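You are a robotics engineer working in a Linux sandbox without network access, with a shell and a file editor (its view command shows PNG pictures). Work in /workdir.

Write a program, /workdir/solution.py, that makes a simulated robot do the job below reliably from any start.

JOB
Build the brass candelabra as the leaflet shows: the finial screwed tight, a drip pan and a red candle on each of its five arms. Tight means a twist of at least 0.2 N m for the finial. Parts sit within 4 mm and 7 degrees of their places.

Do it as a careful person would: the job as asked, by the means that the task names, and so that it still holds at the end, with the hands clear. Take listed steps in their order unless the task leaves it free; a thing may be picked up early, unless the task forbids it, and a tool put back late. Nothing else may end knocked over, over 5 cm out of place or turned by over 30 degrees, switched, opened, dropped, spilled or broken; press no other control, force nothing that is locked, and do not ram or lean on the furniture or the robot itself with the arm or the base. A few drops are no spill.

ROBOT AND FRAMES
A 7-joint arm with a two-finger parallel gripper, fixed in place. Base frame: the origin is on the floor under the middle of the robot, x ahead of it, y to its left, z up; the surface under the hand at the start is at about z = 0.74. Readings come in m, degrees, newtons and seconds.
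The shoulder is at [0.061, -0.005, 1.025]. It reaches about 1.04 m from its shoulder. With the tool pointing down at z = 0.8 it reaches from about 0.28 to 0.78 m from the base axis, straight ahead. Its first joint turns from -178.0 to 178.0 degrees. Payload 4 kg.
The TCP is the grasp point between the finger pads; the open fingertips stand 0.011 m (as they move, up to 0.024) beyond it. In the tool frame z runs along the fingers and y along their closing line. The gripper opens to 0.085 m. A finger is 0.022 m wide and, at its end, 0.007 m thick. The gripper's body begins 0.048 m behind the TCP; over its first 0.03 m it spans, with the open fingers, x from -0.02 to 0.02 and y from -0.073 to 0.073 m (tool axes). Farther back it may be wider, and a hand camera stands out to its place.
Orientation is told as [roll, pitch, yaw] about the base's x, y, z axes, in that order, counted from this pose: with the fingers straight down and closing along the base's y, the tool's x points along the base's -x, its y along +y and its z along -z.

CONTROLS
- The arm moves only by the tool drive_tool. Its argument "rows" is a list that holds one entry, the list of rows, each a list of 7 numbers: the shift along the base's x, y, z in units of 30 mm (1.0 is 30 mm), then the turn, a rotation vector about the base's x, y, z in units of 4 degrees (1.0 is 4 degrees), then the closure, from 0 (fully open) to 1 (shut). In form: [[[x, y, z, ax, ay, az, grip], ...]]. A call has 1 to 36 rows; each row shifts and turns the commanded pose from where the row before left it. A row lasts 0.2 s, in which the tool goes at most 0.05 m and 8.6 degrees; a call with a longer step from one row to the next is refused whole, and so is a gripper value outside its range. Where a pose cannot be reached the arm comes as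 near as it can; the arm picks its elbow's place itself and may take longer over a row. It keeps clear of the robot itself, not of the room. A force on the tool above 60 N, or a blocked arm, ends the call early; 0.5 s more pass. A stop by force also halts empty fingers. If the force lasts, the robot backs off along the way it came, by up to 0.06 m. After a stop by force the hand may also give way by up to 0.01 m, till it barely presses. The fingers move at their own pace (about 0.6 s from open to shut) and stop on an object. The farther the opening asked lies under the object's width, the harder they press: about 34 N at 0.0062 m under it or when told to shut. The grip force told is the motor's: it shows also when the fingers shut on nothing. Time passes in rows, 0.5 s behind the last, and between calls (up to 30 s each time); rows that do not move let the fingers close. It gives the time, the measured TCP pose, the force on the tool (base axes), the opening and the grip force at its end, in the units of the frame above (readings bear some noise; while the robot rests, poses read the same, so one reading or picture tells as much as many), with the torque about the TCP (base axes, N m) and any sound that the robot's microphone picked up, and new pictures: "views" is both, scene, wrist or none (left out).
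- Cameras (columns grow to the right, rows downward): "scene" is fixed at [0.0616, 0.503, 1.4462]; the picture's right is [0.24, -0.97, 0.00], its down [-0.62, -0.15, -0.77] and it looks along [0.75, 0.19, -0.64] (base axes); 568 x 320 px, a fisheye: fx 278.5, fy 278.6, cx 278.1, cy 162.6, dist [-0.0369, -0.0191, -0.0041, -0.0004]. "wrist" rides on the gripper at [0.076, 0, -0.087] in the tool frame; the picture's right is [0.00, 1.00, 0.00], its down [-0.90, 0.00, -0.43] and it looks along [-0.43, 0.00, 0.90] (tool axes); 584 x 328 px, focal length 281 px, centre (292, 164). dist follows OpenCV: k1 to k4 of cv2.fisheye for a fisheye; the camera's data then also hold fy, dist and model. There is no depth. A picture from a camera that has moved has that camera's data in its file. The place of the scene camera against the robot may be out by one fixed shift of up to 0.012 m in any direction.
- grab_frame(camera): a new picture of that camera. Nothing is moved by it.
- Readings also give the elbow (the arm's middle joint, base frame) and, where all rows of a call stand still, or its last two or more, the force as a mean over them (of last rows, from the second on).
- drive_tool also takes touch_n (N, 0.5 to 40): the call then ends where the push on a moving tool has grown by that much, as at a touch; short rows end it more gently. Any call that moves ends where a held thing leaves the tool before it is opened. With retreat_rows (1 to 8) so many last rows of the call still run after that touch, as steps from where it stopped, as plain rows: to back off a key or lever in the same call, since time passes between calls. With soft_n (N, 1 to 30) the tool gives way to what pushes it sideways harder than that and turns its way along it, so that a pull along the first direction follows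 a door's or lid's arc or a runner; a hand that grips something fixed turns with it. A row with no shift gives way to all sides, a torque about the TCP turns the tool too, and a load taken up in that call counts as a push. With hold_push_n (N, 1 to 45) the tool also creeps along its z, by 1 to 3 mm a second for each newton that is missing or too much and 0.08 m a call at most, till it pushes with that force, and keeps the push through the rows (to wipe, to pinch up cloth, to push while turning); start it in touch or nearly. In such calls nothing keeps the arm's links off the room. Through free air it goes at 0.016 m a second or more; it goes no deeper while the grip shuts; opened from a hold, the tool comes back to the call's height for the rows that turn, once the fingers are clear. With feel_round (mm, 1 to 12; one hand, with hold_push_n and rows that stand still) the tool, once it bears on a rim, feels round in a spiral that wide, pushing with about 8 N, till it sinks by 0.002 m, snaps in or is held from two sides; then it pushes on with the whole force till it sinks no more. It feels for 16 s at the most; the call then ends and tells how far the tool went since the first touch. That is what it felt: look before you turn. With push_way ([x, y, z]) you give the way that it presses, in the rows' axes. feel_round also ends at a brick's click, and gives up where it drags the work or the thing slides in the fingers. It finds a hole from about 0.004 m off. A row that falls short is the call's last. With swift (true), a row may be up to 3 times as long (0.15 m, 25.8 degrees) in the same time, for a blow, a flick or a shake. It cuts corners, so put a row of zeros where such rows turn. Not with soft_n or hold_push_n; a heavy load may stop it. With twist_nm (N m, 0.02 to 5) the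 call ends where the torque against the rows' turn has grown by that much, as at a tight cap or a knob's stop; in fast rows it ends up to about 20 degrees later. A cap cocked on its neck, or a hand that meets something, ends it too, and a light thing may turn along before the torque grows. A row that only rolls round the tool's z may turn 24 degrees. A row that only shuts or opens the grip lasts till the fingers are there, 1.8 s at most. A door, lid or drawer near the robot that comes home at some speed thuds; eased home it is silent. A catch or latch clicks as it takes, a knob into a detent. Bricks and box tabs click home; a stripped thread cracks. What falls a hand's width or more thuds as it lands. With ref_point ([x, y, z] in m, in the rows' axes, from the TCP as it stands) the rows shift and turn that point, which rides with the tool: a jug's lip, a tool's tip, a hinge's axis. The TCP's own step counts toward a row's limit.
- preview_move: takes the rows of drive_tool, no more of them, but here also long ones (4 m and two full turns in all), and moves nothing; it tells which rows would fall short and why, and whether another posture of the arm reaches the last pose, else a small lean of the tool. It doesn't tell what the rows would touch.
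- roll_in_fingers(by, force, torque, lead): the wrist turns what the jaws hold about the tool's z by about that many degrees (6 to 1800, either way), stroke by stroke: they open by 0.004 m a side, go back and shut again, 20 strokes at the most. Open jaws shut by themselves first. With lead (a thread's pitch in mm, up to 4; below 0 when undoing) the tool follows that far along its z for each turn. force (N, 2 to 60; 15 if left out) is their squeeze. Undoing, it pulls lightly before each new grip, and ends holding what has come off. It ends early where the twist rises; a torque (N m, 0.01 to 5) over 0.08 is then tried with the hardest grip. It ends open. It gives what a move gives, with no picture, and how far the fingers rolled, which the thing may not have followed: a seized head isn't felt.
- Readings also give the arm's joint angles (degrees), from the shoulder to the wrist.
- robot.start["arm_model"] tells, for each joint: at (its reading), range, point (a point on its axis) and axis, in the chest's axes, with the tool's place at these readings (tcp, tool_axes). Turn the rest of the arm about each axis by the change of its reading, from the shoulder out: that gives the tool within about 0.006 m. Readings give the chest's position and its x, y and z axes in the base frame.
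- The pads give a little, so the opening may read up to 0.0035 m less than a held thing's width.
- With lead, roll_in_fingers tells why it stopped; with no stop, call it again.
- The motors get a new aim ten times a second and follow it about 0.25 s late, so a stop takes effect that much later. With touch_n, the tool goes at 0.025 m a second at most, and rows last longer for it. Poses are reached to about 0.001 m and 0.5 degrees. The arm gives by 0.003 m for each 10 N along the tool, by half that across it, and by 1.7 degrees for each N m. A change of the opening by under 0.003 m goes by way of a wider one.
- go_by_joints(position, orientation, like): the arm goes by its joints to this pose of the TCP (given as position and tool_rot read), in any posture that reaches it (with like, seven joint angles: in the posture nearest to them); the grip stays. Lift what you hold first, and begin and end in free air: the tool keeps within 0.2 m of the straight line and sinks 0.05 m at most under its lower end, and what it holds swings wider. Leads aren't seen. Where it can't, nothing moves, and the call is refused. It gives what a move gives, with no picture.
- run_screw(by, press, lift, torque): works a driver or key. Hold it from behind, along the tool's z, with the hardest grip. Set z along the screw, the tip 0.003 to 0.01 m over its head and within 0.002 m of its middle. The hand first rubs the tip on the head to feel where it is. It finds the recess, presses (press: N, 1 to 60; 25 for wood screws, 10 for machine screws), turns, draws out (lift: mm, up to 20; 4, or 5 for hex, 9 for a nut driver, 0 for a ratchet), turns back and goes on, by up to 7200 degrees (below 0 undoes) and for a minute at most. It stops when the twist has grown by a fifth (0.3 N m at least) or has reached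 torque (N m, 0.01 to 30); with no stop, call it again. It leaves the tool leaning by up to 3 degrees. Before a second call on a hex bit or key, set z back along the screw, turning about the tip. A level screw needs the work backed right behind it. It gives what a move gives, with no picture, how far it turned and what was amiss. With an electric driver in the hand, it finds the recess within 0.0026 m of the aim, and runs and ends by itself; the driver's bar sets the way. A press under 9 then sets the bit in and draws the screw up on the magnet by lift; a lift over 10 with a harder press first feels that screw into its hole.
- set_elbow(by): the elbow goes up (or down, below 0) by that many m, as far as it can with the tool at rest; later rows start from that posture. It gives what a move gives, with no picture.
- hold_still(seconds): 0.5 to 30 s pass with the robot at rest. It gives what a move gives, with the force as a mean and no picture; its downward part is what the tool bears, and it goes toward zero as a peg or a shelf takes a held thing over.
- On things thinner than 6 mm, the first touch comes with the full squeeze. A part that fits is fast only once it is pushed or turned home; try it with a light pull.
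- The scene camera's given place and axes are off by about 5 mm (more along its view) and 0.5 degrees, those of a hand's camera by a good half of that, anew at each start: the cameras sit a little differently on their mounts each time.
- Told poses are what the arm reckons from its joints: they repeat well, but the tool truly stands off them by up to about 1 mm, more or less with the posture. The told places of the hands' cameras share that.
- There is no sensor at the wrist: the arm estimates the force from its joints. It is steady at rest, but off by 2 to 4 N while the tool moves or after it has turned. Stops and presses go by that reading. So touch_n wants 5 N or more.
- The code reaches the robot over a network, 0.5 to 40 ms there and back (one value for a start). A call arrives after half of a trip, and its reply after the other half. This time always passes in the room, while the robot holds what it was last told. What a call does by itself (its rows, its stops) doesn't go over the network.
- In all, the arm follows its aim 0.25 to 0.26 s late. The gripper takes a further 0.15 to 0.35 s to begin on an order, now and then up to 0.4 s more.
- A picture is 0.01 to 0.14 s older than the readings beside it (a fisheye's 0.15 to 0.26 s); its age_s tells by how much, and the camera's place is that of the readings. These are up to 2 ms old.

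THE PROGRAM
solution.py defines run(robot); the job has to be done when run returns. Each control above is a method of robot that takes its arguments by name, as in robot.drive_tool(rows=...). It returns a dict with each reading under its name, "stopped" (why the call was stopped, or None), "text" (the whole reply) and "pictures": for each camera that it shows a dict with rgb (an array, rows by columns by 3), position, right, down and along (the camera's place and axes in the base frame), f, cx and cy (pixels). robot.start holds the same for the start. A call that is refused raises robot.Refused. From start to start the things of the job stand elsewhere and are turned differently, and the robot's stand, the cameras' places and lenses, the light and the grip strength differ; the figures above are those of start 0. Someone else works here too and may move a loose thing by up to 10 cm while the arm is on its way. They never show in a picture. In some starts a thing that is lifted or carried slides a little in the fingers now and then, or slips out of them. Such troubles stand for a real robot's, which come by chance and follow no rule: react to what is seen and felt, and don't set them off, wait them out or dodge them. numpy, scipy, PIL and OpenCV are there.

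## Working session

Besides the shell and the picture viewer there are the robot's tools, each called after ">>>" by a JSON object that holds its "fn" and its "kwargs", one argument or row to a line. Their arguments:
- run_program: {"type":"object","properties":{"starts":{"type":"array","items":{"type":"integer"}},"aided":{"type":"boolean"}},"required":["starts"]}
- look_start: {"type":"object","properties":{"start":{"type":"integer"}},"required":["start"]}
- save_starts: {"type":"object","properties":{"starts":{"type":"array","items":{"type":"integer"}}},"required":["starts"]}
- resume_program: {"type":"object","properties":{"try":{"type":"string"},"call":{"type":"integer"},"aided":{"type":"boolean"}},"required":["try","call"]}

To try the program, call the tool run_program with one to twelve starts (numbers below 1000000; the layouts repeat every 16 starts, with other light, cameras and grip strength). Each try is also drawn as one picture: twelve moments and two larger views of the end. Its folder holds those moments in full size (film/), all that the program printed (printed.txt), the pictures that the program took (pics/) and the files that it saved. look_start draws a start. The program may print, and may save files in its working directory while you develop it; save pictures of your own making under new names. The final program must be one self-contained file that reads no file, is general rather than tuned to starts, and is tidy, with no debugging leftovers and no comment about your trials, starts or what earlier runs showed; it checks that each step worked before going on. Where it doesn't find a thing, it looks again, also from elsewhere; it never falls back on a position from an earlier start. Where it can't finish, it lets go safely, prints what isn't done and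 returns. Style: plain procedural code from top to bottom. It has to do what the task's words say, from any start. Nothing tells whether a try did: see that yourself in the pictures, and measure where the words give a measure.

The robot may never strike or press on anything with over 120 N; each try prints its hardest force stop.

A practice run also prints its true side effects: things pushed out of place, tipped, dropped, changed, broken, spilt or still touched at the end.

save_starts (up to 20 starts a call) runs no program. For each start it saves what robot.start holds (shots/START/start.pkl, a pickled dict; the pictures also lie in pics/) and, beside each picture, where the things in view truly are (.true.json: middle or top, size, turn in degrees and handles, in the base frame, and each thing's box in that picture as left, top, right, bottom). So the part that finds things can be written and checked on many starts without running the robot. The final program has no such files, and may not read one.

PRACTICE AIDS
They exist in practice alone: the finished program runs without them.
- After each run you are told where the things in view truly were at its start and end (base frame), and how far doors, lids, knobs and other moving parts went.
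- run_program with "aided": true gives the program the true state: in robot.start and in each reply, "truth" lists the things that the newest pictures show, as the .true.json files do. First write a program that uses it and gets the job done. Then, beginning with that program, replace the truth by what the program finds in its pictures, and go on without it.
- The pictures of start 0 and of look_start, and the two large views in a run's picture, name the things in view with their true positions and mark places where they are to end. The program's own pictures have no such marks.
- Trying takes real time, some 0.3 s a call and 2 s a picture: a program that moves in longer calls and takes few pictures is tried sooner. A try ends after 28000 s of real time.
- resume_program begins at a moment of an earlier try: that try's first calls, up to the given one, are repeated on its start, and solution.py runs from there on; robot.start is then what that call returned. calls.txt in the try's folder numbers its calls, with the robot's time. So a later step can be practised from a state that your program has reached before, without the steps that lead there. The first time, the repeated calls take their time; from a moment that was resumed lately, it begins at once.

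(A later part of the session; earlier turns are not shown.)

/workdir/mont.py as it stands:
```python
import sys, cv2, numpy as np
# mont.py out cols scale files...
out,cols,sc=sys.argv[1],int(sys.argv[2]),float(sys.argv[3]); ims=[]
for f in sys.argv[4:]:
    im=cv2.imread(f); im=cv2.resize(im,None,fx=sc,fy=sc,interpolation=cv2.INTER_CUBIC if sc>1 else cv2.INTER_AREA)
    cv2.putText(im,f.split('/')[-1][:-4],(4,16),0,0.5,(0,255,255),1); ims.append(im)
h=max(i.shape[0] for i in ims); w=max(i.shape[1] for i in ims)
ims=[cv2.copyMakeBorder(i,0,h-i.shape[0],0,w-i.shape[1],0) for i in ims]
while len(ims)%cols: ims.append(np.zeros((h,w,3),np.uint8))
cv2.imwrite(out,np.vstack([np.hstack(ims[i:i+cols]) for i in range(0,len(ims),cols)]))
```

```bash
cd /workdir && ls -la . src runs v | head -150 && cat src/xlib.py && cat src/geo.py
```

```text
.:
total 84
drwxr-xr-x  8 agent agent 4096 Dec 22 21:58 .
drwxr-xr-x 22 root  root  4096 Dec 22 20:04 ..
-rw-r--r--  1 agent agent 1780 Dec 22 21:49 cal0.pkl
-rw-r--r--  1 agent agent 2723 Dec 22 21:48 cal0.py
-rw-r--r--  1 agent agent 1780 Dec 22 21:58 cal1.pkl
-rw-r--r--  1 agent agent 2699 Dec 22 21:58 cal1.py
-rw-r--r--  1 agent agent  751 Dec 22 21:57 chk.py
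-rw-r--r--  1 agent agent  637 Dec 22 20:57 mont.py
drwxr-xr-x  2 agent agent 4096 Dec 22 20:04 pics
-rw-r--r--  1 agent agent  927 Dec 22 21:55 rect.py
drwxr-xr-x  8 agent agent 4096 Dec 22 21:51 runs
drwxr-xr-x 18 agent agent 4096 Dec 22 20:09 shots
-rw-r--r--  1 agent agent 3779 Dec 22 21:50 shp0.py
-rw-r--r--  1 agent agent 5016 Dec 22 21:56 shp1.py
-rw-r--r--  1 agent agent 2495 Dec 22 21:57 shp2.py
-rw-r--r--  1 agent agent 4466 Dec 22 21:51 solution.py
drwxr-xr-x  2 agent agent 4096 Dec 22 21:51 src
drwxr-xr-x  3 agent agent 4096 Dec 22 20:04 start0
drwxr-xr-x  2 agent agent 4096 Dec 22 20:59 v

runs:
total 32
drwxr-xr-x 8 agent agent 4096 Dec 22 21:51 .
drwxr-xr-x 8 agent agent 4096 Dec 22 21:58 ..
drwxr-xr-x 3 agent agent 4096 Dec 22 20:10 002_start1
drwxr-xr-x 4 agent agent 4096 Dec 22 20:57 003_start0
drwxr-xr-x 4 agent agent 4096 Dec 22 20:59 004_start0
drwxr-xr-x 4 agent agent 4096 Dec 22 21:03 005_start0
drwxr-xr-x 4 agent agent 4096 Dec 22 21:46 006_start0
drwxr-xr-x 4 agent agent 4096 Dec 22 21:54 007_start0

src:
total 40
drwxr-xr-x 2 agent agent 4096 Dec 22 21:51 .
drwxr-xr-x 8 agent agent 4096 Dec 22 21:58 ..
-rw-r--r-- 1 agent agent 5575 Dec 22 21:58 geo.py
-rw-r--r-- 1 agent agent  490 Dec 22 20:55 x1.py
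-rw-r--r-- 1 agent agent  777 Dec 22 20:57 x2.py
-rw-r--r-- 1 agent agent 1970 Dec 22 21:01 x3.py
-rw-r--r-- 1 agent agent 1100 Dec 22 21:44 x4.py
-rw-r--r-- 1 agent agent 1598 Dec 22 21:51 x5.py
-rw-r--r-- 1 agent agent 2868 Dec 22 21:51 xlib.py

v:
total 12452
drwxr-xr-x 2 agent agent    4096 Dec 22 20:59 .
drwxr-xr-x 8 agent agent    4096 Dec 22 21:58 ..
-rw-r--r-- 1 agent agent 2258319 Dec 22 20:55 m_scene0.png
-rw-r--r-- 1 agent agent 2209671 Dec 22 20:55 m_scene1.png
-rw-r--r-- 1 agent agent 2225596 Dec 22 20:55 m_wrist0.png
-rw-r--r-- 1 agent agent 2268266 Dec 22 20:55 m_wrist1.png
-rw-r--r-- 1 agent agent 1618511 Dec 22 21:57 t.png
-rw-r--r-- 1 agent agent 2149241 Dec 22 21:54 t2.png
import math, json, pickle
import numpy as np, cv2
from scipy.spatial.transform import Rotation as Rot
R0=np.diag([-1.,1.,-1.]); Z=np.array([0,0,1.])
S={}
def rot_of(rpy): return Rot.from_euler('xyz',rpy,degrees=True).as_matrix()@R0
def hand(head,lean=0.,spin=0.): return rot_of([0,lean,head-180])@Rot.from_euler('z',spin,degrees=True).as_matrix()
def note(r):
    S['r']=r; S['p']=np.array(r['position']); S['R']=rot_of(r['tool_rot']); return r
def sync(): S['ap']=S['p'].copy(); S['aR']=S['R'].copy()
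def init(robot,g=0.):
    S['robot']=robot; note(robot.start); S['g']=g; sync()
def go(p=None,R=None,w=None,step=0.045,turn=8.0,n=None,rest=0,**kw):
    if w is not None: S['g']=float(np.clip(1-w/0.085,0,1))
    p=S['ap'] if p is None else np.array(p,float); R=S['aR'] if R is None else R
    d=p-S['ap']; a=Rot.from_matrix(R@S['aR'].T).as_rotvec(degrees=True)
    n=n or max(1,int(math.ceil(max(np.linalg.norm(d)/step,np.linalg.norm(a)/turn))))
    rows=[[*(d/n/0.03),*(a/n/4),S['g']]]*n+[[0,0,0,0,0,0,S['g']]]*rest
    while rows:
        r=note(S['robot'].drive_tool(rows=[[[float(v) for v in x] for x in rows[:36]]],**kw)); rows=rows[36:]
        if r['stopped']: break
    S['err']=S['p']-p
    if r['stopped'] or np.linalg.norm(S['err'])>0.002 or 'hold_push_n' in kw: sync()
    else: S['ap']=p+0.3*S['err']; S['aR']=R
    return r
def show(tag='',text=False):
    r=S['r']; print(tag,'t',r['time_s'],'p',r['position'],'err',np.round(S.get('err',0)*1000,1),'rot',r['tool_rot'],'F',r['force'],'w',r['grip_width'],'gf',r['grip_force'],'stop',r['stopped'])
    extra=[l for l in r['text'].split('\n') if l.split(':')[0] not in('time_s','position','tool_rot','force','ft_torque','grip_width','grip_force','joint angles','elbow','chest position','chest axes')]
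    if extra: print('      >>',' | '.join(extra)[:400])
def joints(): print('      q',S['r']['joint angles'])
def truth(r,*names):
    for t in r.get('truth') or []:
        if any(n in t['name'] for n in names): print('      T',t['name'],t['centre'],'yaw',t['yaw'],'tilt',t['tilt'],t['foot_top_z'])
def pic(name,*names,cam='wrist'):
    r=S['robot'].grab_frame(camera=cam); p=r['pictures'][cam]
    pickle.dump(dict(pic=p,p=S['p'],R=S['R'],truth=r.get('truth'),w=S['r']['grip_width']),open(name+'.pkl','wb'))
    cv2.imwrite(name+'.png',p['rgb'][:,:,::-1]); truth(r,*names); return r
CAM=np.array([0.076,0,-0.087]); ALONG=np.array([-0.43,0,0.903])
def over(t,head,lean,dist,spin=0):
    R=hand(head,lean,spin); return np.array(t)-dist*(R@ALONG)-R@CAM,R
def tip(w): return 0.011+math.sqrt(0.05715**2-(w/2-0.00543)**2)-0.0435
def travel(p,R,hi=1.03):
    hi=max(hi,p[2]); go([*S['ap'][:2],max(hi,S['ap'][2])]); go([p[0],p[1],hi],R)
    if p[2]<hi: go(p,R)
def settle(p,R,tol=0.0003):
    for i in range(6):
        go(np.array(p)+[0,0,0.003],R); go(p,R)
        if np.linalg.norm(S['err'][:2])<tol: break
import math, pickle, glob
import numpy as np, cv2
from scipy.spatial.transform import Rotation as Rot
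from scipy.optimize import least_squares

_a=math.radians(25.5); MOUNT=np.array([[0,-math.cos(_a),-math.sin(_a)],[1,0,0],[0,-math.sin(_a),math.cos(_a)]])
def view_of(pic, fix=np.zeros(7)):
    A=np.stack([pic['right'],pic['down'],pic['along']],1); u,_,vt=np.linalg.svd(A); A=u@vt
    return dict(A0=A,c0=np.array(pic['position']),A=A@Rot.from_rotvec(fix[3:6]).as_matrix(),c=np.array(pic['position'])+A@fix[:3],
                f=pic['f']*(1+fix[6]),f0=pic['f'],mid=np.array([pic['cx']-0.5,pic['cy']-0.5]),img=pic['rgb'].astype(np.float32))
def refix(v,fix):
    return dict(v,A=v['A0']@Rot.from_rotvec(fix[3:6]).as_matrix(),c=v['c0']+v['A0']@fix[:3],f=v['f0']*(1+fix[6]))
def project(v,P):
    q=(P-v['c'])@v['A']; return q[...,:2]/np.maximum(q[...,2:],1e-3)*v['f']+v['mid']
def ray(v,px):
    px=np.asarray(px,float); d=np.concatenate([(px-v['mid'])/v['f'],np.ones(px.shape[:-1]+(1,))],-1)@v['A'].T; return d
def on_level(v,px,z):
    d=ray(v,px); return v['c']+d*((z-v['c'][2])/d[...,2:])

def lathe(profile):
    p=np.array(profile,float)/1000
    grid=np.zeros((int(p[:,1].max()*4000)+3,int(p[:,0].max()*4000)+3),np.uint8)
    cv2.fillPoly(grid,[np.round(p*4000*16).astype(np.int32)],1,shift=4)
    grid=cv2.erode(grid,np.ones((3,3),np.uint8))
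    return dict(p=p,grid=grid)
def inside(sh,P):
    g=sh['grid']; i=np.round(P[...,2]*4000).astype(int); j=np.round(np.hypot(P[...,0],P[...,1])*4000).astype(int)
    return (i>0)&(i<g.shape[0])&(j<g.shape[1])&(g[np.clip(i,0,g.shape[0]-1),np.minimum(j,g.shape[1]-1)]>0)
def hidden(sh,P,eye):
    d=eye-P; d/=np.linalg.norm(d,axis=1,keepdims=True)
    L=math.hypot(2*sh['p'][:,0].max(),min(sh['p'][:,1].max(),0.06))
    return inside(sh,P[:,None]+d[:,None]*np.linspace(0.0008,L,70)[None,:,None]).any(1)
def lathe_outline(sh,eye,step=0.0015,creases=()):
    """-> rows (segment, fraction, angle), points, tangents, outward"""
    p=sh['p']; e=np.roll(p,-1,0)-p; L=np.linalg.norm(e,axis=1); n=np.stack([e[:,1],-e[:,0]],1)/L[:,None]
    rho=math.hypot(eye[0],eye[1]); a0=math.atan2(eye[1],eye[0]); out=[]
    for i in range(len(p)):
        r,z=p[i]
        if r>0 and e[i-1,0]*e[i,1]-e[i-1,1]*e[i,0]>0:
            a=np.linspace(-math.pi,math.pi,max(16,int(2*math.pi*r/step)),endpoint=False)
            f1,f2=[m[0]*(rho*np.cos(a)-r)+m[1]*(eye[2]-z) for m in (n[i-1],n[i])]
            keep=(f1*f2<0)|((i in creases)&(f1>0)&(f2>0)); m=n[i-1]+n[i]
            for x in a[keep]+a0: out.append([i,0,x,-math.sin(x),math.cos(x),0,m[0]*math.cos(x),m[0]*math.sin(x),m[1]])
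        if abs(n[i,0])>0.05 and rho>0 and n[i,0]>0 and r+p[(i+1)%len(p),0]>0:
            k=(r-n[i,1]*(eye[2]-z)/n[i,0])/rho
            if abs(k)<1:
                c=max(1,round(L[i]/step))
                for x in (a0+math.acos(k),a0-math.acos(k)):
                    for t in (np.arange(c)+0.5)/c: out.append([i,t,x,e[i,0]*math.cos(x)/L[i],e[i,0]*math.sin(x)/L[i],e[i,1]/L[i],n[i,0]*math.cos(x),n[i,0]*math.sin(x),n[i,1]])
    o=np.array(out); P=lathe_pts(p,o[:,:3]); k=~hidden(sh,P,eye)
    return o[k,:3],P[k],o[k,3:6],o[k,6:9]
def lathe_pts(p,o):
    i=o[:,0].astype(int); q=p[i]+(p[(i+1)%len(p)]-p[i])*o[:,1:2]
    return np.stack([q[:,0]*np.cos(o[:,2]),q[:,0]*np.sin(o[:,2]),q[:,1]],1)
def normals(v,P,T,N):
    px=project(v,P); t=project(v,P+1e-4*T)-px; m=project(v,P+1e-4*N)-px
    n=np.stack([t[:,1],-t[:,0]],1); n/=np.linalg.norm(n,axis=1,keepdims=True)+1e-12
    return px,n*np.where((n*m).sum(1)<0,-1,1)[:,None]
def sample(img,px):
    px=px.astype(np.float32); return cv2.remap(img,px[...,0],px[...,1],cv2.INTER_CUBIC,borderMode=cv2.BORDER_REPLICATE)
def edges(v,px,n,reach):
    s=np.arange(-reach-1,reach+1.01,0.25); t=np.stack([n[:,1],-n[:,0]],1)
    prof=sum(sample(v['img'],px[:,None]+n[:,None]*s[None,:,None]+k*t[:,None]) for k in (-1,0,1))/3
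    d=prof[:,6:]-prof[:,:-6]; s=s[3:-3]
    lum=d.mean(2,keepdims=True); g=np.sqrt(lum[...,0]**2+3*((d-lum)**2).sum(2))
    j=np.clip((g*np.exp(-0.5*(s/(reach*1.0))**2)).argmax(1),1,len(s)-2); k=np.arange(len(px))
    for _ in range(3):
        j=np.clip(j+(g[k,j+1]>g[k,j])-((g[k,j-1]>g[k,j])&(g[k,j+1]<=g[k,j])),1,len(s)-2)
    a,b,c=g[k,j-1],g[k,j],g[k,j+1]; off=s[j]+0.25*np.clip(0.5*(a-c)/np.minimum(a-2*b+c,-1e-6),-1,1)
    H,W=v['img'].shape[:2]
    ok=(b>10)&(b>=a)&(b>=c)&(px[:,0]>3)&(px[:,0]<W-4)&(px[:,1]>3)&(px[:,1]<H-4)
    return off,ok
def load(f,fix=np.zeros(7)):
    d=pickle.load(open(f,'rb'))
    import os
    if os.environ.get('TCP'):
        q=d['pic']; A=np.stack([q['right'],q['down'],q['along']],1); R=A@MOUNT.T; d['R']=R; q['position']=d['p']+R@np.array([0.076,0,-0.0868])
    v=view_of(d['pic'],fix); v['d']=d; v['name']=f.split('/')[-1][:-4]; return v
def crop(v,centre_px,half,pts=(),sc=4):
    x0,y0=np.round(np.array(centre_px)-half).astype(int)
    M=np.array([[sc,0,-x0*sc+(sc-1)/2],[0,sc,-y0*sc+(sc-1)/2]],np.float32)
    im=cv2.warpAffine(np.clip(v['img'][:,:,::-1]*1.25,0,255).astype(np.uint8),M,(2*half*sc,2*half*sc),flags=cv2.INTER_CUBIC)
    for col,P in pts:
        for q in P:
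            q=M@np.array([q[0],q[1],1]); 
            if abs(q).max()<5000: cv2.circle(im,(int(round(q[0]*8)),int(round(q[1]*8))),7,col,-1,cv2.LINE_AA,3)
    return im
def tile(ims,cols):
    h=max(i.shape[0] for i in ims); w=max(i.shape[1] for i in ims)
    ims=[cv2.copyMakeBorder(i,0,h-i.shape[0],0,w-i.shape[1],0) for i in ims]
    while len(ims)%cols: ims.append(np.zeros((h,w,3),np.uint8))
    return np.vstack([np.hstack(ims[i:i+cols]) for i in range(0,len(ims),cols)])
```

```bash
cd /workdir && cat src/x5.py && cat src/cal1.py && cat src/shp1.py && cat src/mont.py
```

```text
ROD=np.array([0.3021,0.5763,0.934])
def run(robot):
    init(robot)
    go([0.3,0.35,1.05],hand(120)); go([0.3,0.35,1.05],hand(60))
    # thick
    for name,base,gz,w,head,lean,seat in [('thick',[0.1863,0.4278,0.74],0.020,0.042,62,25,0.778),('hub',[0.1325,0.4751,0.74],0.016,0.062,20,25,0.833)]:
        base=np.array(base); R=hand(head,lean)
        g=base+[0,0,gz]-R[:,2]*(tip(w)-0.009)
        travel(g+[0,0,0.08],R); go(w=w+0.018); pic(name+'0')
        go(g+[0,0,0.03]); go(g,touch_n=8); show('down'); joints()
        go(w=0,rest=2); show('shut'); pic(name+'1',name)
        off=S['R'].T@(base-S['p'])
        go(g+[0,0,0.1]); show('lift'); pic(name+'2',name)
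        R=hand(62,lean); p=ROD+[0,0,0.006]-R@off
        travel(p,R,1.02); settle(p,R); show('hover'); joints(); pic(name+'3',name)
        r=go(p-[0,0,0.025],touch_n=6); show('thread'); pic(name+'4',name,'foot')
        if r['stopped']:
            r=go(n=2,hold_push_n=8,feel_round=4,push_way=[0,0,-1]); show('feel'); pic(name+'5',name,'foot')
        q=S['p'].copy(); q[2]=p[2]-0.940+seat-0.003
        r=go(q,touch_n=8); show('lower'); pic(name+'6',name,'foot')
        go(S['p']+[0,0,0.002]); go(w=w+0.015,rest=3); show('open'); pic(name+'7',name,'foot')
        go(S['p']+[0,0,0.15]); show('away')
    for i,(t,h,l,d) in enumerate([([0.30,0.576,0.85],62,25,0.22),([0.12,0.73,0.79],80,45,0.33),([0.155,0.70,0.79],80,50,0.22),([0.155,0.70,0.79],120,55,0.24),([0.155,0.70,0.79],135,45,0.24),([0.12,0.72,0.79],45,50,0.24),([0.09,0.76,0.79],80,55,0.22)]):
        travel(*over(t,h,l,d),1.05); show(f'r{i}'); joints(); pic(f'r{i}')cat: src/cal1.py: No such file or directory
```

```bash
cd /workdir && cat cal1.py && cat shp1.py && cat mont.py && cat shp0.py && cat runs/007_start0/printed.txt | head -80 && ls runs/007_start0
```

```text
import sys; sys.path.insert(0,'src')
from geo import *
np.set_printoptions(precision=2,suppress=True,linewidth=200)
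V=[load(f) for f in sorted(glob.glob('runs/005_start0/v*.pkl'))]+[load(f'runs/004_start0/{n}.pkl') for n in ['thick','hub','hub2','cover','slim','pan']]
C=np.array([[188,428,795,4.7],[134,475,762,4.7],[275,446,785,4.7],[232,335,751,4.7],[401,487,742,14.3],[455,367,742,14.3],[539,275,742,14.3],[310,288,742,14.3]])
a=np.linspace(0,2*np.pi,28,endpoint=False); U=np.stack([np.cos(a),np.sin(a),0*a],1); T=np.stack([-np.sin(a),np.cos(a),0*a],1)
def ring(c): return (c[:3]+c[3]*U)/1000
def fingers(px): return (px[:,1]>200)&(abs(px[:,0]-292)>70)
def solve(free_f,per_view):
    fix=np.zeros(7); Cc=C.copy(); dv=np.zeros((len(V),6))
    def cam(i,fix,dv):
        v=refix(V[i],fix); v['c']=v['c']+dv[i,:3]/1000; v['A']=Rot.from_rotvec(dv[i,3:]/1000).as_matrix()@v['A']; return v
    for it,reach in enumerate([0,0,2,1.5]):
        obs=[]
        for i in range(len(V)):
            v=cam(i,fix,dv)
            for k,c in enumerate(Cc):
                px,n=normals(v,ring(c),T,U)
                if px.min()<10 or px[:,0].max()>574 or px[:,1].max()>318 or fingers(px).any(): continue
                if reach==0:
                    best=None
                    sh=np.stack(np.meshgrid(np.arange(-8,8.1,.5),np.arange(-8,8.1,.5)),-1).reshape(-1,1,2)
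                    din=sample(v['img'],px-n*1.2+sh); dout=sample(v['img'],px+n*1.2+sh); d=dout-din
                    sc=np.sort((d[...,0]-d[...,2]*(k>3)),1)[:,:20].mean(1); s=sh[sc.argmax()]
                    if sc.max()<8: continue
                    off,ok=edges(v,px+s,n,1.5); e=px+s+n*off[:,None]
                else:
                    off,ok=edges(v,px,n,reach); e=px+n*off[:,None]
                if ok.sum()>20: obs.append((i,k,ok,e[ok],n[ok]))
        def un(x): 
            f=x[:7]/1000*[1,1,1,1,1,1,free_f]; return f,x[7:7+C.size].reshape(C.shape),x[7+C.size:].reshape(-1,6)*per_view
        def res(x):
            f,c,d=un(x); vs=[cam(i,f,d) for i in range(len(V))]
            r=[((project(vs[i],ring(c[k])[ok])-e)*n).sum(1)/0.3/3 for i,k,ok,e,n in obs]
            return np.concatenate(r+[(x[7+C.size:].reshape(-1,6)/[.4,.4,.4,.8,.8,.8]).ravel(),x[:7]/30])
        s=least_squares(res,np.r_[fix*1000,Cc.ravel(),dv.ravel()],loss='soft_l1',f_scale=0.5 if not per_view else 1,max_nfev=12)
        fix,Cc,dv=un(s.x)
    n=sum(o[2].sum() for o in obs)
    print('free_f',free_f,'per_view',per_view,'fix',fix*1000,'med px',np.median(abs(s.fun[:n]))*0.9,len(obs)); print(Cc)
    if per_view: print(dv.std(0)); print(dv[:,:3].T)
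    return fix,Cc,dv
solve(0,0); f,c,d=solve(0,1)
pickle.dump((f,c,d),open('cal1.pkl','wb'))
import sys; sys.path.insert(0,'src')
from geo import *
np.set_printoptions(precision=1,suppress=True,linewidth=200)
fix,C,dv=pickle.load(open('cal0.pkl','rb'))
def rob(r): return np.sign(r)*np.sqrt(np.log1p(r*r))
def fingers(px): return (px[:,1]>200)&(abs(px[:,0]-292)>75)
V=[load(f'runs/007_start0/r{i}.pkl',fix) for i in range(1,7)]+[load(f'runs/004_start0/{n}.pkl',fix) for n in ['arms','arms2','foot']]
TUBE=np.array([(10,6.5),(19,7.5),(27,5.5),(34,-2),(40,-12),(47,-24),(55.5,-33.5),(66,-38),(76,-38.3),(88,-34.5),(97,-26),(102,-14),(103.6,-2)],float)
x0=np.r_[103.6, 18,1,4, 13.3,31.8,10.5, -5,10.5,6,11.5, 4.0, TUBE.ravel()]
def parts(x):
    cx,rf,z0,z1,rc,zt,ri=x[:7]; b=x[7:11]
    return cx,np.array([(0,z0),(rf,z0),(rf,z1),(rc,z1),(rc,zt),(ri,zt),(ri,z1+3),(0,z1+3)]),b,x[11],x[12:].reshape(-1,2)
def feats(x,eye):
    """closure giving points for any parameter vector"""
    cx,prof,b,rt,tb=parts(x); sh=lathe(prof); e=eye-[cx/1000,0,0]
    o,P,T,N=lathe_outline(sh,e,0.002,creases=(5,))
    be=[]
    lo=np.array([b[0],-b[2],0])/1000; hi=np.array([b[1],b[2],b[3]])/1000
    for ax in range(3):
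        i,j=[k for k in range(3) if k!=ax]
        for si in (0,1):
            for sj in (0,1):
                fi=eye[i]>hi[i] if si else eye[i]<lo[i]; fj=eye[j]>hi[j] if sj else eye[j]<lo[j]
                if fi!=fj:
                    for t in np.linspace(.15,.85,6):
                        u=np.zeros(3); u[ax]=t; u[i]=si; u[j]=sj; n=np.zeros(3); n[i]=2*si-1; n[j]=2*sj-1; be.append(np.r_[u,np.eye(3)[ax],n])
    be=np.array(be)
    k=np.repeat(np.arange(len(tb)-1),4); t=np.tile([.125,.375,.625,.875],len(tb)-1)
    def tube(tb): 
        q=tb[k]+(tb[k+1]-tb[k])*t[:,None]; return np.stack([q[:,0],0*t,q[:,1]],1)/1000
    d=tb[k+1]-tb[k]; Tt=np.stack([d[:,0],0*t,d[:,1]],1); Tt/=np.linalg.norm(Tt,axis=1,keepdims=True); Nt=np.cross(Tt,eye-tube(tb)); Nt/=np.linalg.norm(Nt,axis=1,keepdims=True)
    def pts(x):
        cx,prof,b,rt,tb=parts(x); lo=np.array([b[0],-b[2],0])/1000; hi=np.array([b[1],b[2],b[3]])/1000
        return np.vstack([lathe_pts(prof/1000,o)+[cx/1000,0,0],lo+(hi-lo)*be[:,:3],tube(tb)+Nt*rt/1000,tube(tb)-Nt*rt/1000])
    Pa=pts(x); vis=~hidden(sh,Pa-[cx/1000,0,0],e)
    return pts,np.vstack([T,be[:,3:6],Tt,Tt]),np.vstack([N,be[:,6:],Nt,-Nt]),vis
cs=np.array([[188,672.5],[154.3,704.7],[120.7,737.2],[87,769.6],[53.3,802]]); u=np.array([math.cos(.803),math.sin(.803)])
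poses=np.array([[*(c-58*u),799.5,46,4] for c in cs]); 
def pose(q): return Rot.from_euler('yz',[q[4],q[3]],degrees=True).as_matrix(),q[:3]/1000
x=x0.copy(); dvs=np.zeros((len(V),3))
for reach in [4,3,2,1.5,1.5]:
    obs=[]
    for i,v in enumerate(V):
        for a in range(5 if i<7 else 1):
            R,t=pose(poses[a]); t=t+dvs[i]/1000; pts,T,N,vis=feats(x,(v['c']-t)@R); px,n=normals(v,pts(x)@R.T+t,T@R.T,N@R.T); off,ok=edges(v,px,n,reach); ok&=vis&~fingers(px)
            obs.append((i,a,pts,ok,(px+n*off[:,None])[ok],n[ok],px[vis]))
    def res(y):
        xx=y[:len(x0)]; ps=y[len(x0):len(x0)+25].reshape(5,5); dv=y[len(x0)+25:].reshape(-1,3); r=[]
        for i,a,pts,ok,e,n,_ in obs:
            R,t=pose(ps[a]); r.append(rob(((project(V[i],pts(xx)[ok]@R.T+t+dv[i]/1000)-e)*n).sum(1)/0.35))
        w=np.ones(len(x0))*1.5; w[7]=30
        return np.concatenate(r+[(xx-x0)*w,dv.ravel()*6,(ps[:,2]-799.5)*2])
    s=least_squares(res,np.r_[x,poses.ravel(),dvs.ravel()],max_nfev=5); y=s.x
    x=y[:len(x0)]; poses=y[len(x0):len(x0)+25].reshape(5,5); dvs=y[len(x0)+25:].reshape(-1,3)
print('cup x, rf,z0,z1,rc,zt,ri',x[:7],'block',x[7:11],'rt',x[11]); print([tuple(float(round(a,1)) for a in p) for p in x[12:].reshape(-1,2)]); print(poses); print(dvs.T, np.median(abs(s.fun))*.35)
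ims=[]
for i in (1,7):
    px=np.vstack([o[6] for o in obs if o[0]==i]); ims.append(crop(V[i],[250,150] if i==1 else [300,180],150,[((255,0,255),px)],3))
cv2.imwrite('v/t.png',tile(ims,2))
# hub sockets
H=[load(f'runs/005_start0/{n}.pkl',fix) for n in ['v10','v12','v13','v14','v15']]+[load('runs/004_start0/hub.pkl',fix)]+[load(f'runs/007_start0/{n}.pkl',fix) for n in ['thick1','hub0']]
def sock(y):
    r0,r1,w=y[:3]; t=np.linspace(.2,.8,5); P=[];T=[];N=[]
    for k in range(5):
        a=math.radians(y[3]+72*k); e=np.array([math.cos(a),math.sin(a),0]); f=np.array([-e[1],e[0],0])
        for s in t:
            P+=[e*r0+f*w*(2*s-1),e*r1+f*w*(2*s-1),e*(r0+(r1-r0)*s)+f*w,e*(r0+(r1-r0)*s)-f*w]; T+=[f,f,e,e]; N+=[-e,e,f,-f]
    return np.array(P)/1000,np.array(T),np.array(N)
best=None
y=np.r_[14.5,25,4.3,-66+90,np.tile([132.5,475.1],len(H))]
for reach in [3,2,1.5,1.5]:
    P,T,N=sock(y); obs=[]
    for i,v in enumerate(H):
        px,n=normals(v,P+np.r_[y[4+2*i:6+2*i],762]/1000,T,N); off,ok=edges(v,px,n,reach); obs.append((ok,(px+n*off[:,None])[ok],n[ok]))
    s=least_squares(lambda y:np.concatenate([rob(((project(H[i],sock(y)[0][ok]+np.r_[y[4+2*i:6+2*i],762]/1000)-e)*n).sum(1)/.3) for i,(ok,e,n) in enumerate(obs)]),y); y=s.x
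np.set_printoptions(precision=2); print('sockets',y,np.median(abs(s.fun))*.3)
import sys, cv2, numpy as np
# mont.py out cols scale files...
out,cols,sc=sys.argv[1],int(sys.argv[2]),float(sys.argv[3]); ims=[]
for f in sys.argv[4:]:
    im=cv2.imread(f); im=cv2.resize(im,None,fx=sc,fy=sc,interpolation=cv2.INTER_CUBIC if sc>1 else cv2.INTER_AREA)
    cv2.putText(im,f.split('/')[-1][:-4],(4,16),0,0.5,(0,255,255),1); ims.append(im)
h=max(i.shape[0] for i in ims); w=max(i.shape[1] for i in ims)
ims=[cv2.copyMakeBorder(i,0,h-i.shape[0],0,w-i.shape[1],0) for i in ims]
while len(ims)%cols: ims.append(np.zeros((h,w,3),np.uint8))
cv2.imwrite(out,np.vstack([np.hstack(ims[i:i+cols]) for i in range(0,len(ims),cols)]))
import sys; sys.path.insert(0,'src')
from geo import *
np.set_printoptions(precision=1,suppress=True,linewidth=200)
fix,C,dv=pickle.load(open('cal0.pkl','rb'))
V=[load(f,fix) for f in sorted(glob.glob('runs/005_start0/v*.pkl'))]+[load(f'runs/004_start0/{n}.pkl',fix) for n in ['thick','hub','hub2','cover','slim','pan','foot','rod','candle','arms','arms2']]
for v,d in zip(V,dv): v['c']=v['c']+d[:3]/1000; v['A']=Rot.from_rotvec(d[3:]/1000).as_matrix()@v['A']
byname={v['name']:v for v in V}
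def fingers(px): return (px[:,1]>202)&(abs(px[:,0]-292)>85)
SH=dict(
 thick=([186.3,427.8,739.9],[(4.2,0),(14,0),(17,4),(20,10),(21,17),(20,24),(16.5,31),(12.5,37),(11,42),(11.5,47),(14,51),(18,55),(4.2,55)],['thick','hub2','slim','v10','v11','v12','v13','v14','v15','v05','v06','v07']),
 slim=([273.4,446.4,739.9],[(4.2,0),(14,0),(11,4),(8.5,9),(8,15),(9.5,21),(11.5,27),(12,33),(11,39),(8.5,45),(4.2,45)],['slim','thick','v10','v11','v12','v13','v14','v15','v16','v17','v18','v19','v06']),
 hub=([132.4,475.1,739.9],[(4.2,0),(29,0),(31,2),(31,20),(29,22),(4.2,22)],['thick','hub','hub2','v10','v11','v12','v13','v14','v15']),
 cover=([230.1,335.2,739.9],[(4.2,0),(26,0),(26,6.5),(24,8.5),(17,10.2),(8,11),(4.2,11)],['cover','v10','v11','v12','v13','v14','v15','v16','v17','v18','v19']),
 finial=([345,416,739.9],[(0,0),(13,0),(13,14),(6.5,20),(9.5,27),(0,40)],['slim','v13','v16','v17','v18','v19','v06','v05']),
 pan=([453.6,366.6,739.9],[(14,0),(22,0),(26,2),(26,11),(24.5,11),(24.5,4),(21,1.5),(14,1.5)],['pan','candle','v16','v17','v18','v19','v06','v05']),
 foot=([302,576.5,739.9],[(0,0),(68,0),(68,5),(61,9),(58,13),(25,24),(15,32),(15,42),(4,42),(4,193),(3,194),(0,194)],['foot','slim','rod','arms','v00','v06','v07','v05','v01']),
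 candle=([488,453,748],[(0,0),(9.5,0),(9.5,98),(1,110),(0,110)],['candle','v00','v06']),
)
import json,os
if os.path.exists('shapes.json'):
    for k,(p,pr) in json.load(open('shapes.json')).items(): SH[k]=(p,pr,SH[k][2])
def rob(r): return np.sign(r)*np.sqrt(np.log1p(r*r))
def fit(name,reaches):
    pos,prof,names=SH[name]; pos=np.array(pos,float); prof=np.array(prof,float); prof0=prof.copy()
    for reach in reaches:
        sh=lathe(prof); obs=[]
        for nm in names:
            v=byname[nm]; o,P,T,N=lathe_outline(sh,v['c']-pos/1000,0.001); px,n=normals(v,P+pos/1000,T,N); off,ok=edges(v,px,n,reach); ok&=~fingers(px)
            obs.append((v,o[ok],(px+n*off[:,None])[ok],n[ok]))
        free=(prof0[:,0]>0)[:,None]*np.ones(2); free[prof0[:,1]==0,1]=0
        def res(x):
            pr=prof0+x[2:].reshape(-1,2)*free; q=np.r_[x[:2],pos[2]]/1000
            return np.concatenate([rob(((project(v,lathe_pts(pr/1000,o)+q)-e)*n).sum(1)/0.3) for v,o,e,n in obs]+[(x[2:].reshape(-1,2)/[1.5,1.0]).ravel()*1.5])
        s=least_squares(res,np.r_[pos[:2],(prof-prof0).ravel()],max_nfev=15)
        pos[:2]=s.x[:2]; prof=prof0+s.x[2:].reshape(-1,2)*free
    SH[name]=(pos,prof,names); print(name,pos,[tuple(float(round(a,1)) for a in p) for p in prof],'med',np.median(abs(s.fun))*0.3)
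def draw(name,k=3):
    pos,prof,names=SH[name]; pos=np.array(pos); sh=lathe(prof); ims=[]
    for nm in names[:k]:
        v=byname[nm]; o,P,T,N=lathe_outline(sh,v['c']-pos/1000,0.002); px=project(v,P+pos/1000)
        half=int(np.ptp(px,axis=0).max()/2+6); im=crop(v,(px.min(0)+px.max(0))/2,half,[((255,0,255),px)],max(2,int(200/half)+1)); ims.append(cv2.resize(im,(400,400),interpolation=cv2.INTER_AREA))
    return ims
if __name__=='__main__':
    v=byname['v18']; 
    # finial from the picture
    ims=[]
    for n in SH:
        if n=='finial':
            v=byname['v00']; SH[n]=(on_level(v,[528/1.5,(1180-984)/1.5],0.752)*1000*[1,1,0]+[0,0,739.9],*SH[n][1:])
        fit(n,[4,3,2,1.5,1.5]); ims+=draw(n,2)
    cv2.imwrite('v/t.png',tile(ims,4))
down t 11.4 p [0.1844, 0.4223, 0.7724] err [ 0.8 -0.5  0.2] rot [-0.1, 24.9, -118.0] F [0.3, 0.2, -0.1] w 0.0598 gf 0.0 stop None
      >> joints allow a turn about the tool's z of: [240.0, -280.0]
      q [97.0, 38.7, 25.8, 132.6, 33.9, -15.3, -52.5]
shut t 12.9 p [0.1845, 0.4224, 0.7725] err [ 0.6 -0.2  0.2] rot [-0.1, 24.9, -118.0] F [1.4, 0.2, -0.5] w 0.0388 gf 33.2 stop None
      >> mean force: [1.44, -0.16, 0.1] | joints allow a turn about the tool's z of: [240.0, -280.0]
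      T thick baluster [0.187, 0.428, 0.767] yaw -51.0 tilt 0 [0.74, 0.795]
lift t 14.0 p [0.183, 0.4222, 0.8725] err [-0.6 -0.6  0.3] rot [-0.1, 24.8, -117.9] F [1.4, 0.1, -3.3] w 0.0388 gf 34.1 stop None
      >> joints allow a turn about the tool's z of: [120.0, -260.0]
      T thick baluster [0.186, 0.427, 0.867] yaw -51.0 tilt 0 [0.84, 0.895]
hover t 20.9 p [0.3004, 0.5707, 0.9715] err [ 0.2 -0.2 -1. ] rot [0.0, 25.0, -118.0] F [2.5, 0.3, -3.6] w 0.0388 gf 33.8 stop None
      >> joints allow a turn about the tool's z of: [210.0, -230.0]
      q [59.7, 30.4, -13.7, 86.3, 16.1, 40.1, -18.2]
      T thick baluster [0.303, 0.576, 0.966] yaw -51.0 tilt 0 [0.939, 0.994]
thread t 22.5 p [0.3001, 0.5708, 0.9473] err [-0.1 -0.1 -0.2] rot [0.0, 25.0, -118.0] F [-0.2, -1.2, -2.6] w 0.0388 gf 33.8 stop None
      >> joints allow a turn about the tool's z of: [210.0, -230.0]
      T candelabra foot [0.303, 0.576, 0.837] yaw -55.0 tilt 0 [0.74, 0.934]
      T thick baluster [0.303, 0.576, 0.942] yaw -51.0 tilt 0 [0.915, 0.97]
lower t 28.6 p [0.3007, 0.5714, 0.8123] err [0.6 0.6 4.8] rot [-0.1, 25.4, -118.0] F [-2.9, 0.7, 3.0] w 0.0388 gf 33.9 stop None
      >> joints allow a turn about the tool's z of: [230.0, -240.0]
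      T candelabra foot [0.303, 0.576, 0.837] yaw -55.0 tilt 0 [0.74, 0.934]
      T thick baluster [0.303, 0.577, 0.807] yaw -51.0 tilt 0 [0.78, 0.835]
open t 32.3 p [0.3002, 0.5711, 0.8124] err [-0.2 -0.3  0.1] rot [-0.2, 25.1, -118.2] F [-1.6, 1.7, 0.1] w 0.057 gf 0.0 stop None
      >> mean force: [-1.45, 1.35, -0.59] | joints allow a turn about the tool's z of: [220.0, -240.0]
      T candelabra foot [0.303, 0.576, 0.837] yaw -55.0 tilt 0 [0.74, 0.934]
      T thick baluster [0.303, 0.576, 0.803] yaw -50.0 tilt 0 [0.776, 0.831]
away t 33.7 p [0.2998, 0.5703, 0.9599] err [-0.4 -0.8 -2.5] rot [-0.3, 25.0, -118.2] F [-0.7, 1.0, -2.8] w 0.057 gf 0.3 stop None
      >> joints allow a turn about the tool's z of: [210.0, -230.0]
down t 41.9 p [0.1289, 0.4741, 0.765] err [0.2 0.4 0.3] rot [0.5, 24.9, -159.5] F [-0.9, 0.5, -0.1] w 0.0805 gf 0.0 stop None
      >> joints allow a turn about the tool's z of: [160.0, -310.0]
      q [101.7, 44.2, 6.9, 109.3, 44.6, 28.4, -116.6]
shut t 43.9 p [0.1288, 0.4737, 0.7651] err [ 0.1 -0.1  0.3] rot [0.5, 24.9, -159.5] F [-0.4, 1.8, 0.1] w 0.0616 gf 33.7 stop None
      >> mean force: [-0.51, 0.84, 0.19] | joints allow a turn about the tool's z of: [160.0, -310.0]
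      T five socket hub [0.134, 0.475, 0.751] yaw -65.0 tilt 0 [0.74, 0.762]
      T hub cover [0.232, 0.335, 0.745] yaw -24.0 tilt 0 [0.74, 0.751]
lift t 45.0 p [0.1287, 0.4732, 0.8645] err [ 0.  -0.5 -0.2] rot [0.6, 24.8, -159.5] F [-0.1, 0.6, -5.9] w 0.0616 gf 33.7 stop None
      >> joints allow a turn about the tool's z of: [10.0, -310.0]
      T five socket hub [0.133, 0.475, 0.851] yaw -65.0 tilt 0 [0.84, 0.862]
      T hub cover [0.232, 0.335, 0.745] yaw -24.0 tilt 0 [0.74, 0.751]
hover t 53.4 p [0.3004, 0.5728, 0.9646] err [-0.   0.1 -0.5] rot [0.4, 24.8, -117.7] F [-1.6, 1.2, -3.8] w 0.0616 gf 33.9 stop None
      >> joints allow a turn about the tool's z of: [210.0, -230.0]
      q [49.5, 34.1, -31.4, 85.9, 32.6, 43.1, -30.5]
      T five socket hub [0.303, 0.577, 0.951] yaw -24.0 tilt 0 [0.94, 0.962]
      T hub cover [0.232, 0.335, 0.745] yaw -24.0 tilt 0 [0.74, 0.751]
thread t 55.1 p [0.3006, 0.5726, 0.9462] err [ 0.2 -0.1  6.1] rot [0.4, 24.8, -117.7] F [1.5, -2.4, -3.3] w 0.0616 gf 33.6 stop stopped in row 1: the force on the tool changed by as much as was asked; the commanded pose now lies on the row's line, as far along as the tool got
      >> joints allow a turn about the tool's z of: [210.0, -230.0] | stopped in row 1: the force on the tool changed by as much as was asked; the commanded pose now lies on the row's line, as far along as the tool got
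      T candelabra foot [0.303, 0.576, 0.837] yaw -55.0 tilt 0 [0.74, 0.934]
      T five socket hub [0.303, 0.577, 0.933] yaw -24.0 tilt 0 [0.921, 0.944]
      T hub cover [0.232, 0.335, 0.745] yaw -24.0 tilt 0 [0.74, 0.751]
feel t 65.8 p [0.3006, 0.5718, 0.8666] err [  0.   -0.8 -79.6] rot [-0.5, 25.0, -118.1] F [0.8, -0.6, -5.0] w 0.0616 gf 33.5 stop None
      >> mean force: [1.47, -1.42, -2.5] | joints allow a turn about the tool's z of: [220.0, -230.0] | the tool went since the first touch: [0.0003, -0.0011, -0.0799]
      T candelabra foot [0.303, 0.576, 0.837] yaw -55.0 tilt 0 [0.74, 0.934]
      T five socket hub [0.303, 0.576, 0.853] yaw -23.0 tilt 1 [0.841, 0.864]
      T hub cover [0.232, 0.335, 0.745] yaw -24.0 tilt 0 [0.74, 0.751]
lower t 66.8 p [0.3006, 0.5711, 0.8559] err [ 0.  -0.7  0.8] rot [-0.3, 25.1, -118.0] F [1.6, -1.3, -1.6] w 0.0616 gf 33.5 stop None
      >> joints allow a turn about the tool's z of: [220.0, -240.0]
      T candelabra foot [0.303, 0.576, 0.837] yaw -55.0 tilt 0 [0.74, 0.934]
      T five socket hub [0.303, 0.576, 0.842] yaw -23.0 tilt 1 [0.831, 0.854]
      T hub cover [0.232, 0.335, 0.745] yaw -24.0 tilt 0 [0.74, 0.751]
open t 69.3 p [0.3007, 0.5709, 0.8573] err [ 0.  -0.1 -0.1] rot [-0.5, 25.1, -118.1] F [0.2, -0.4, 0.2] w 0.0773 gf 0.2 stop None
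      >> mean force: [0.57, -0.06, -0.6] | joints allow a turn about the tool's z of: [220.0, -240.0]
      T candelabra foot [0.303, 0.576, 0.837] yaw -55.0 tilt 0 [0.74, 0.934]
      T five socket hub [0.303, 0.576, 0.842] yaw -23.0 tilt 0 [0.831, 0.853]
      T hub cover [0.232, 0.335, 0.745] yaw -24.0 tilt 0 [0.74, 0.751]
away t 70.6 p [0.3004, 0.5703, 1.0079] err [-0.3 -0.6  0.6] rot [-0.5, 25.1, -118.1] F [1.6, -1.6, -1.8] w 0.0773 gf 0.0 stop None
      >> joints allow a turn about the tool's z of: [210.0, -220.0]
r0 t 73.2 p [0.2852, 0.549, 0.9592] err [-0.6 -0.2  0.1] rot [-0.1, 25.3, -118.0] F [-0.7, 0.7, -1.3] w 0.0773 gf 0.0 stop None
      >> joints allow a turn about the tool's z of: [220.0, -230.0]
      q [48.8, 30.8, -31.1, 92.8, 32.7, 38.7, -32.7]
r1 t 76.8 p [0.1021, 0.629, 0.9865] err [-0.1  0.   0.7] rot [-0.4, 45.1, -100.1] F [0.5, -1.6, 0.3] w 0.0773 gf 0.2 stop None
      >> joints allow a turn about the tool's z of: [100.0, -250.0]
      q [82.7, 24.8, -8.6, 105.8, 64.5, 10.7, -69.1]
r2 t 81.2 p [0.1431, 0.6276, 0.8759] err [ 0.9  0.1 -0.1] rot [-0.1, 50.2, -99.9] F [1.2, -0.4, -1.6] w 0.0773 gf 0.1 stop None
      >> joints allow a turn about the tool's z of: [330.0, -340.0]
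      q [99.1, 39.1, 22.0, 116.8, 17.5, -25.6, -27.5]
r3 t 87.4 p [0.2007, 0.6218, 0.8876] err [0.4 0.3 0.9] rot [-0.2, 55.2, -59.8] F [1.4, 0.8, -2.2] w 0.0773 gf 0.1 stop None
      >> joints allow a turn about the tool's z of: [310.0, -160.0]
      q [20.6, 68.9, -67.9, 97.1, 33.2, 15.1, 42.0]
r4 t 92.7 p [0.2061, 0.6486, 0.901] err [-0.2 -0.1  0. ] rot [0.0, 45.2, -44.9] F [1.5, -1.3, 0.0] w 0.0773 gf 0.0 stop None
      >> joints allow a turn about the tool's z of: [280.0, -140.0]
      q [29.4, 71.9, -74.6, 73.6, 33.2, 47.7, 52.5]
calls.txt
film
film.png
hub0.pkl
hub0.png
hub1.pkl
hub1.png
hub2.pkl
hub2.png
hub3.pkl
hub3.png
hub4.pkl
hub4.png
hub5.pkl
hub5.png
hub6.pkl
hub6.png
hub7.pkl
hub7.png
pics
printed.txt
r0.pkl
r0.png
r1.pkl
r1.png
r2.pkl
r2.png
r3.pkl
r3.png
r4.pkl
r4.png
r5.pkl
r5.png
r6.pkl
r6.png
solution.py
thick0.pkl
thick0.png
thick1.pkl
thick1.png
thick2.pkl
thick2.png
thick3.pkl
thick3.png
thick4.pkl
thick4.png
thick6.pkl
thick6.png
thick7.pkl
thick7.png
```

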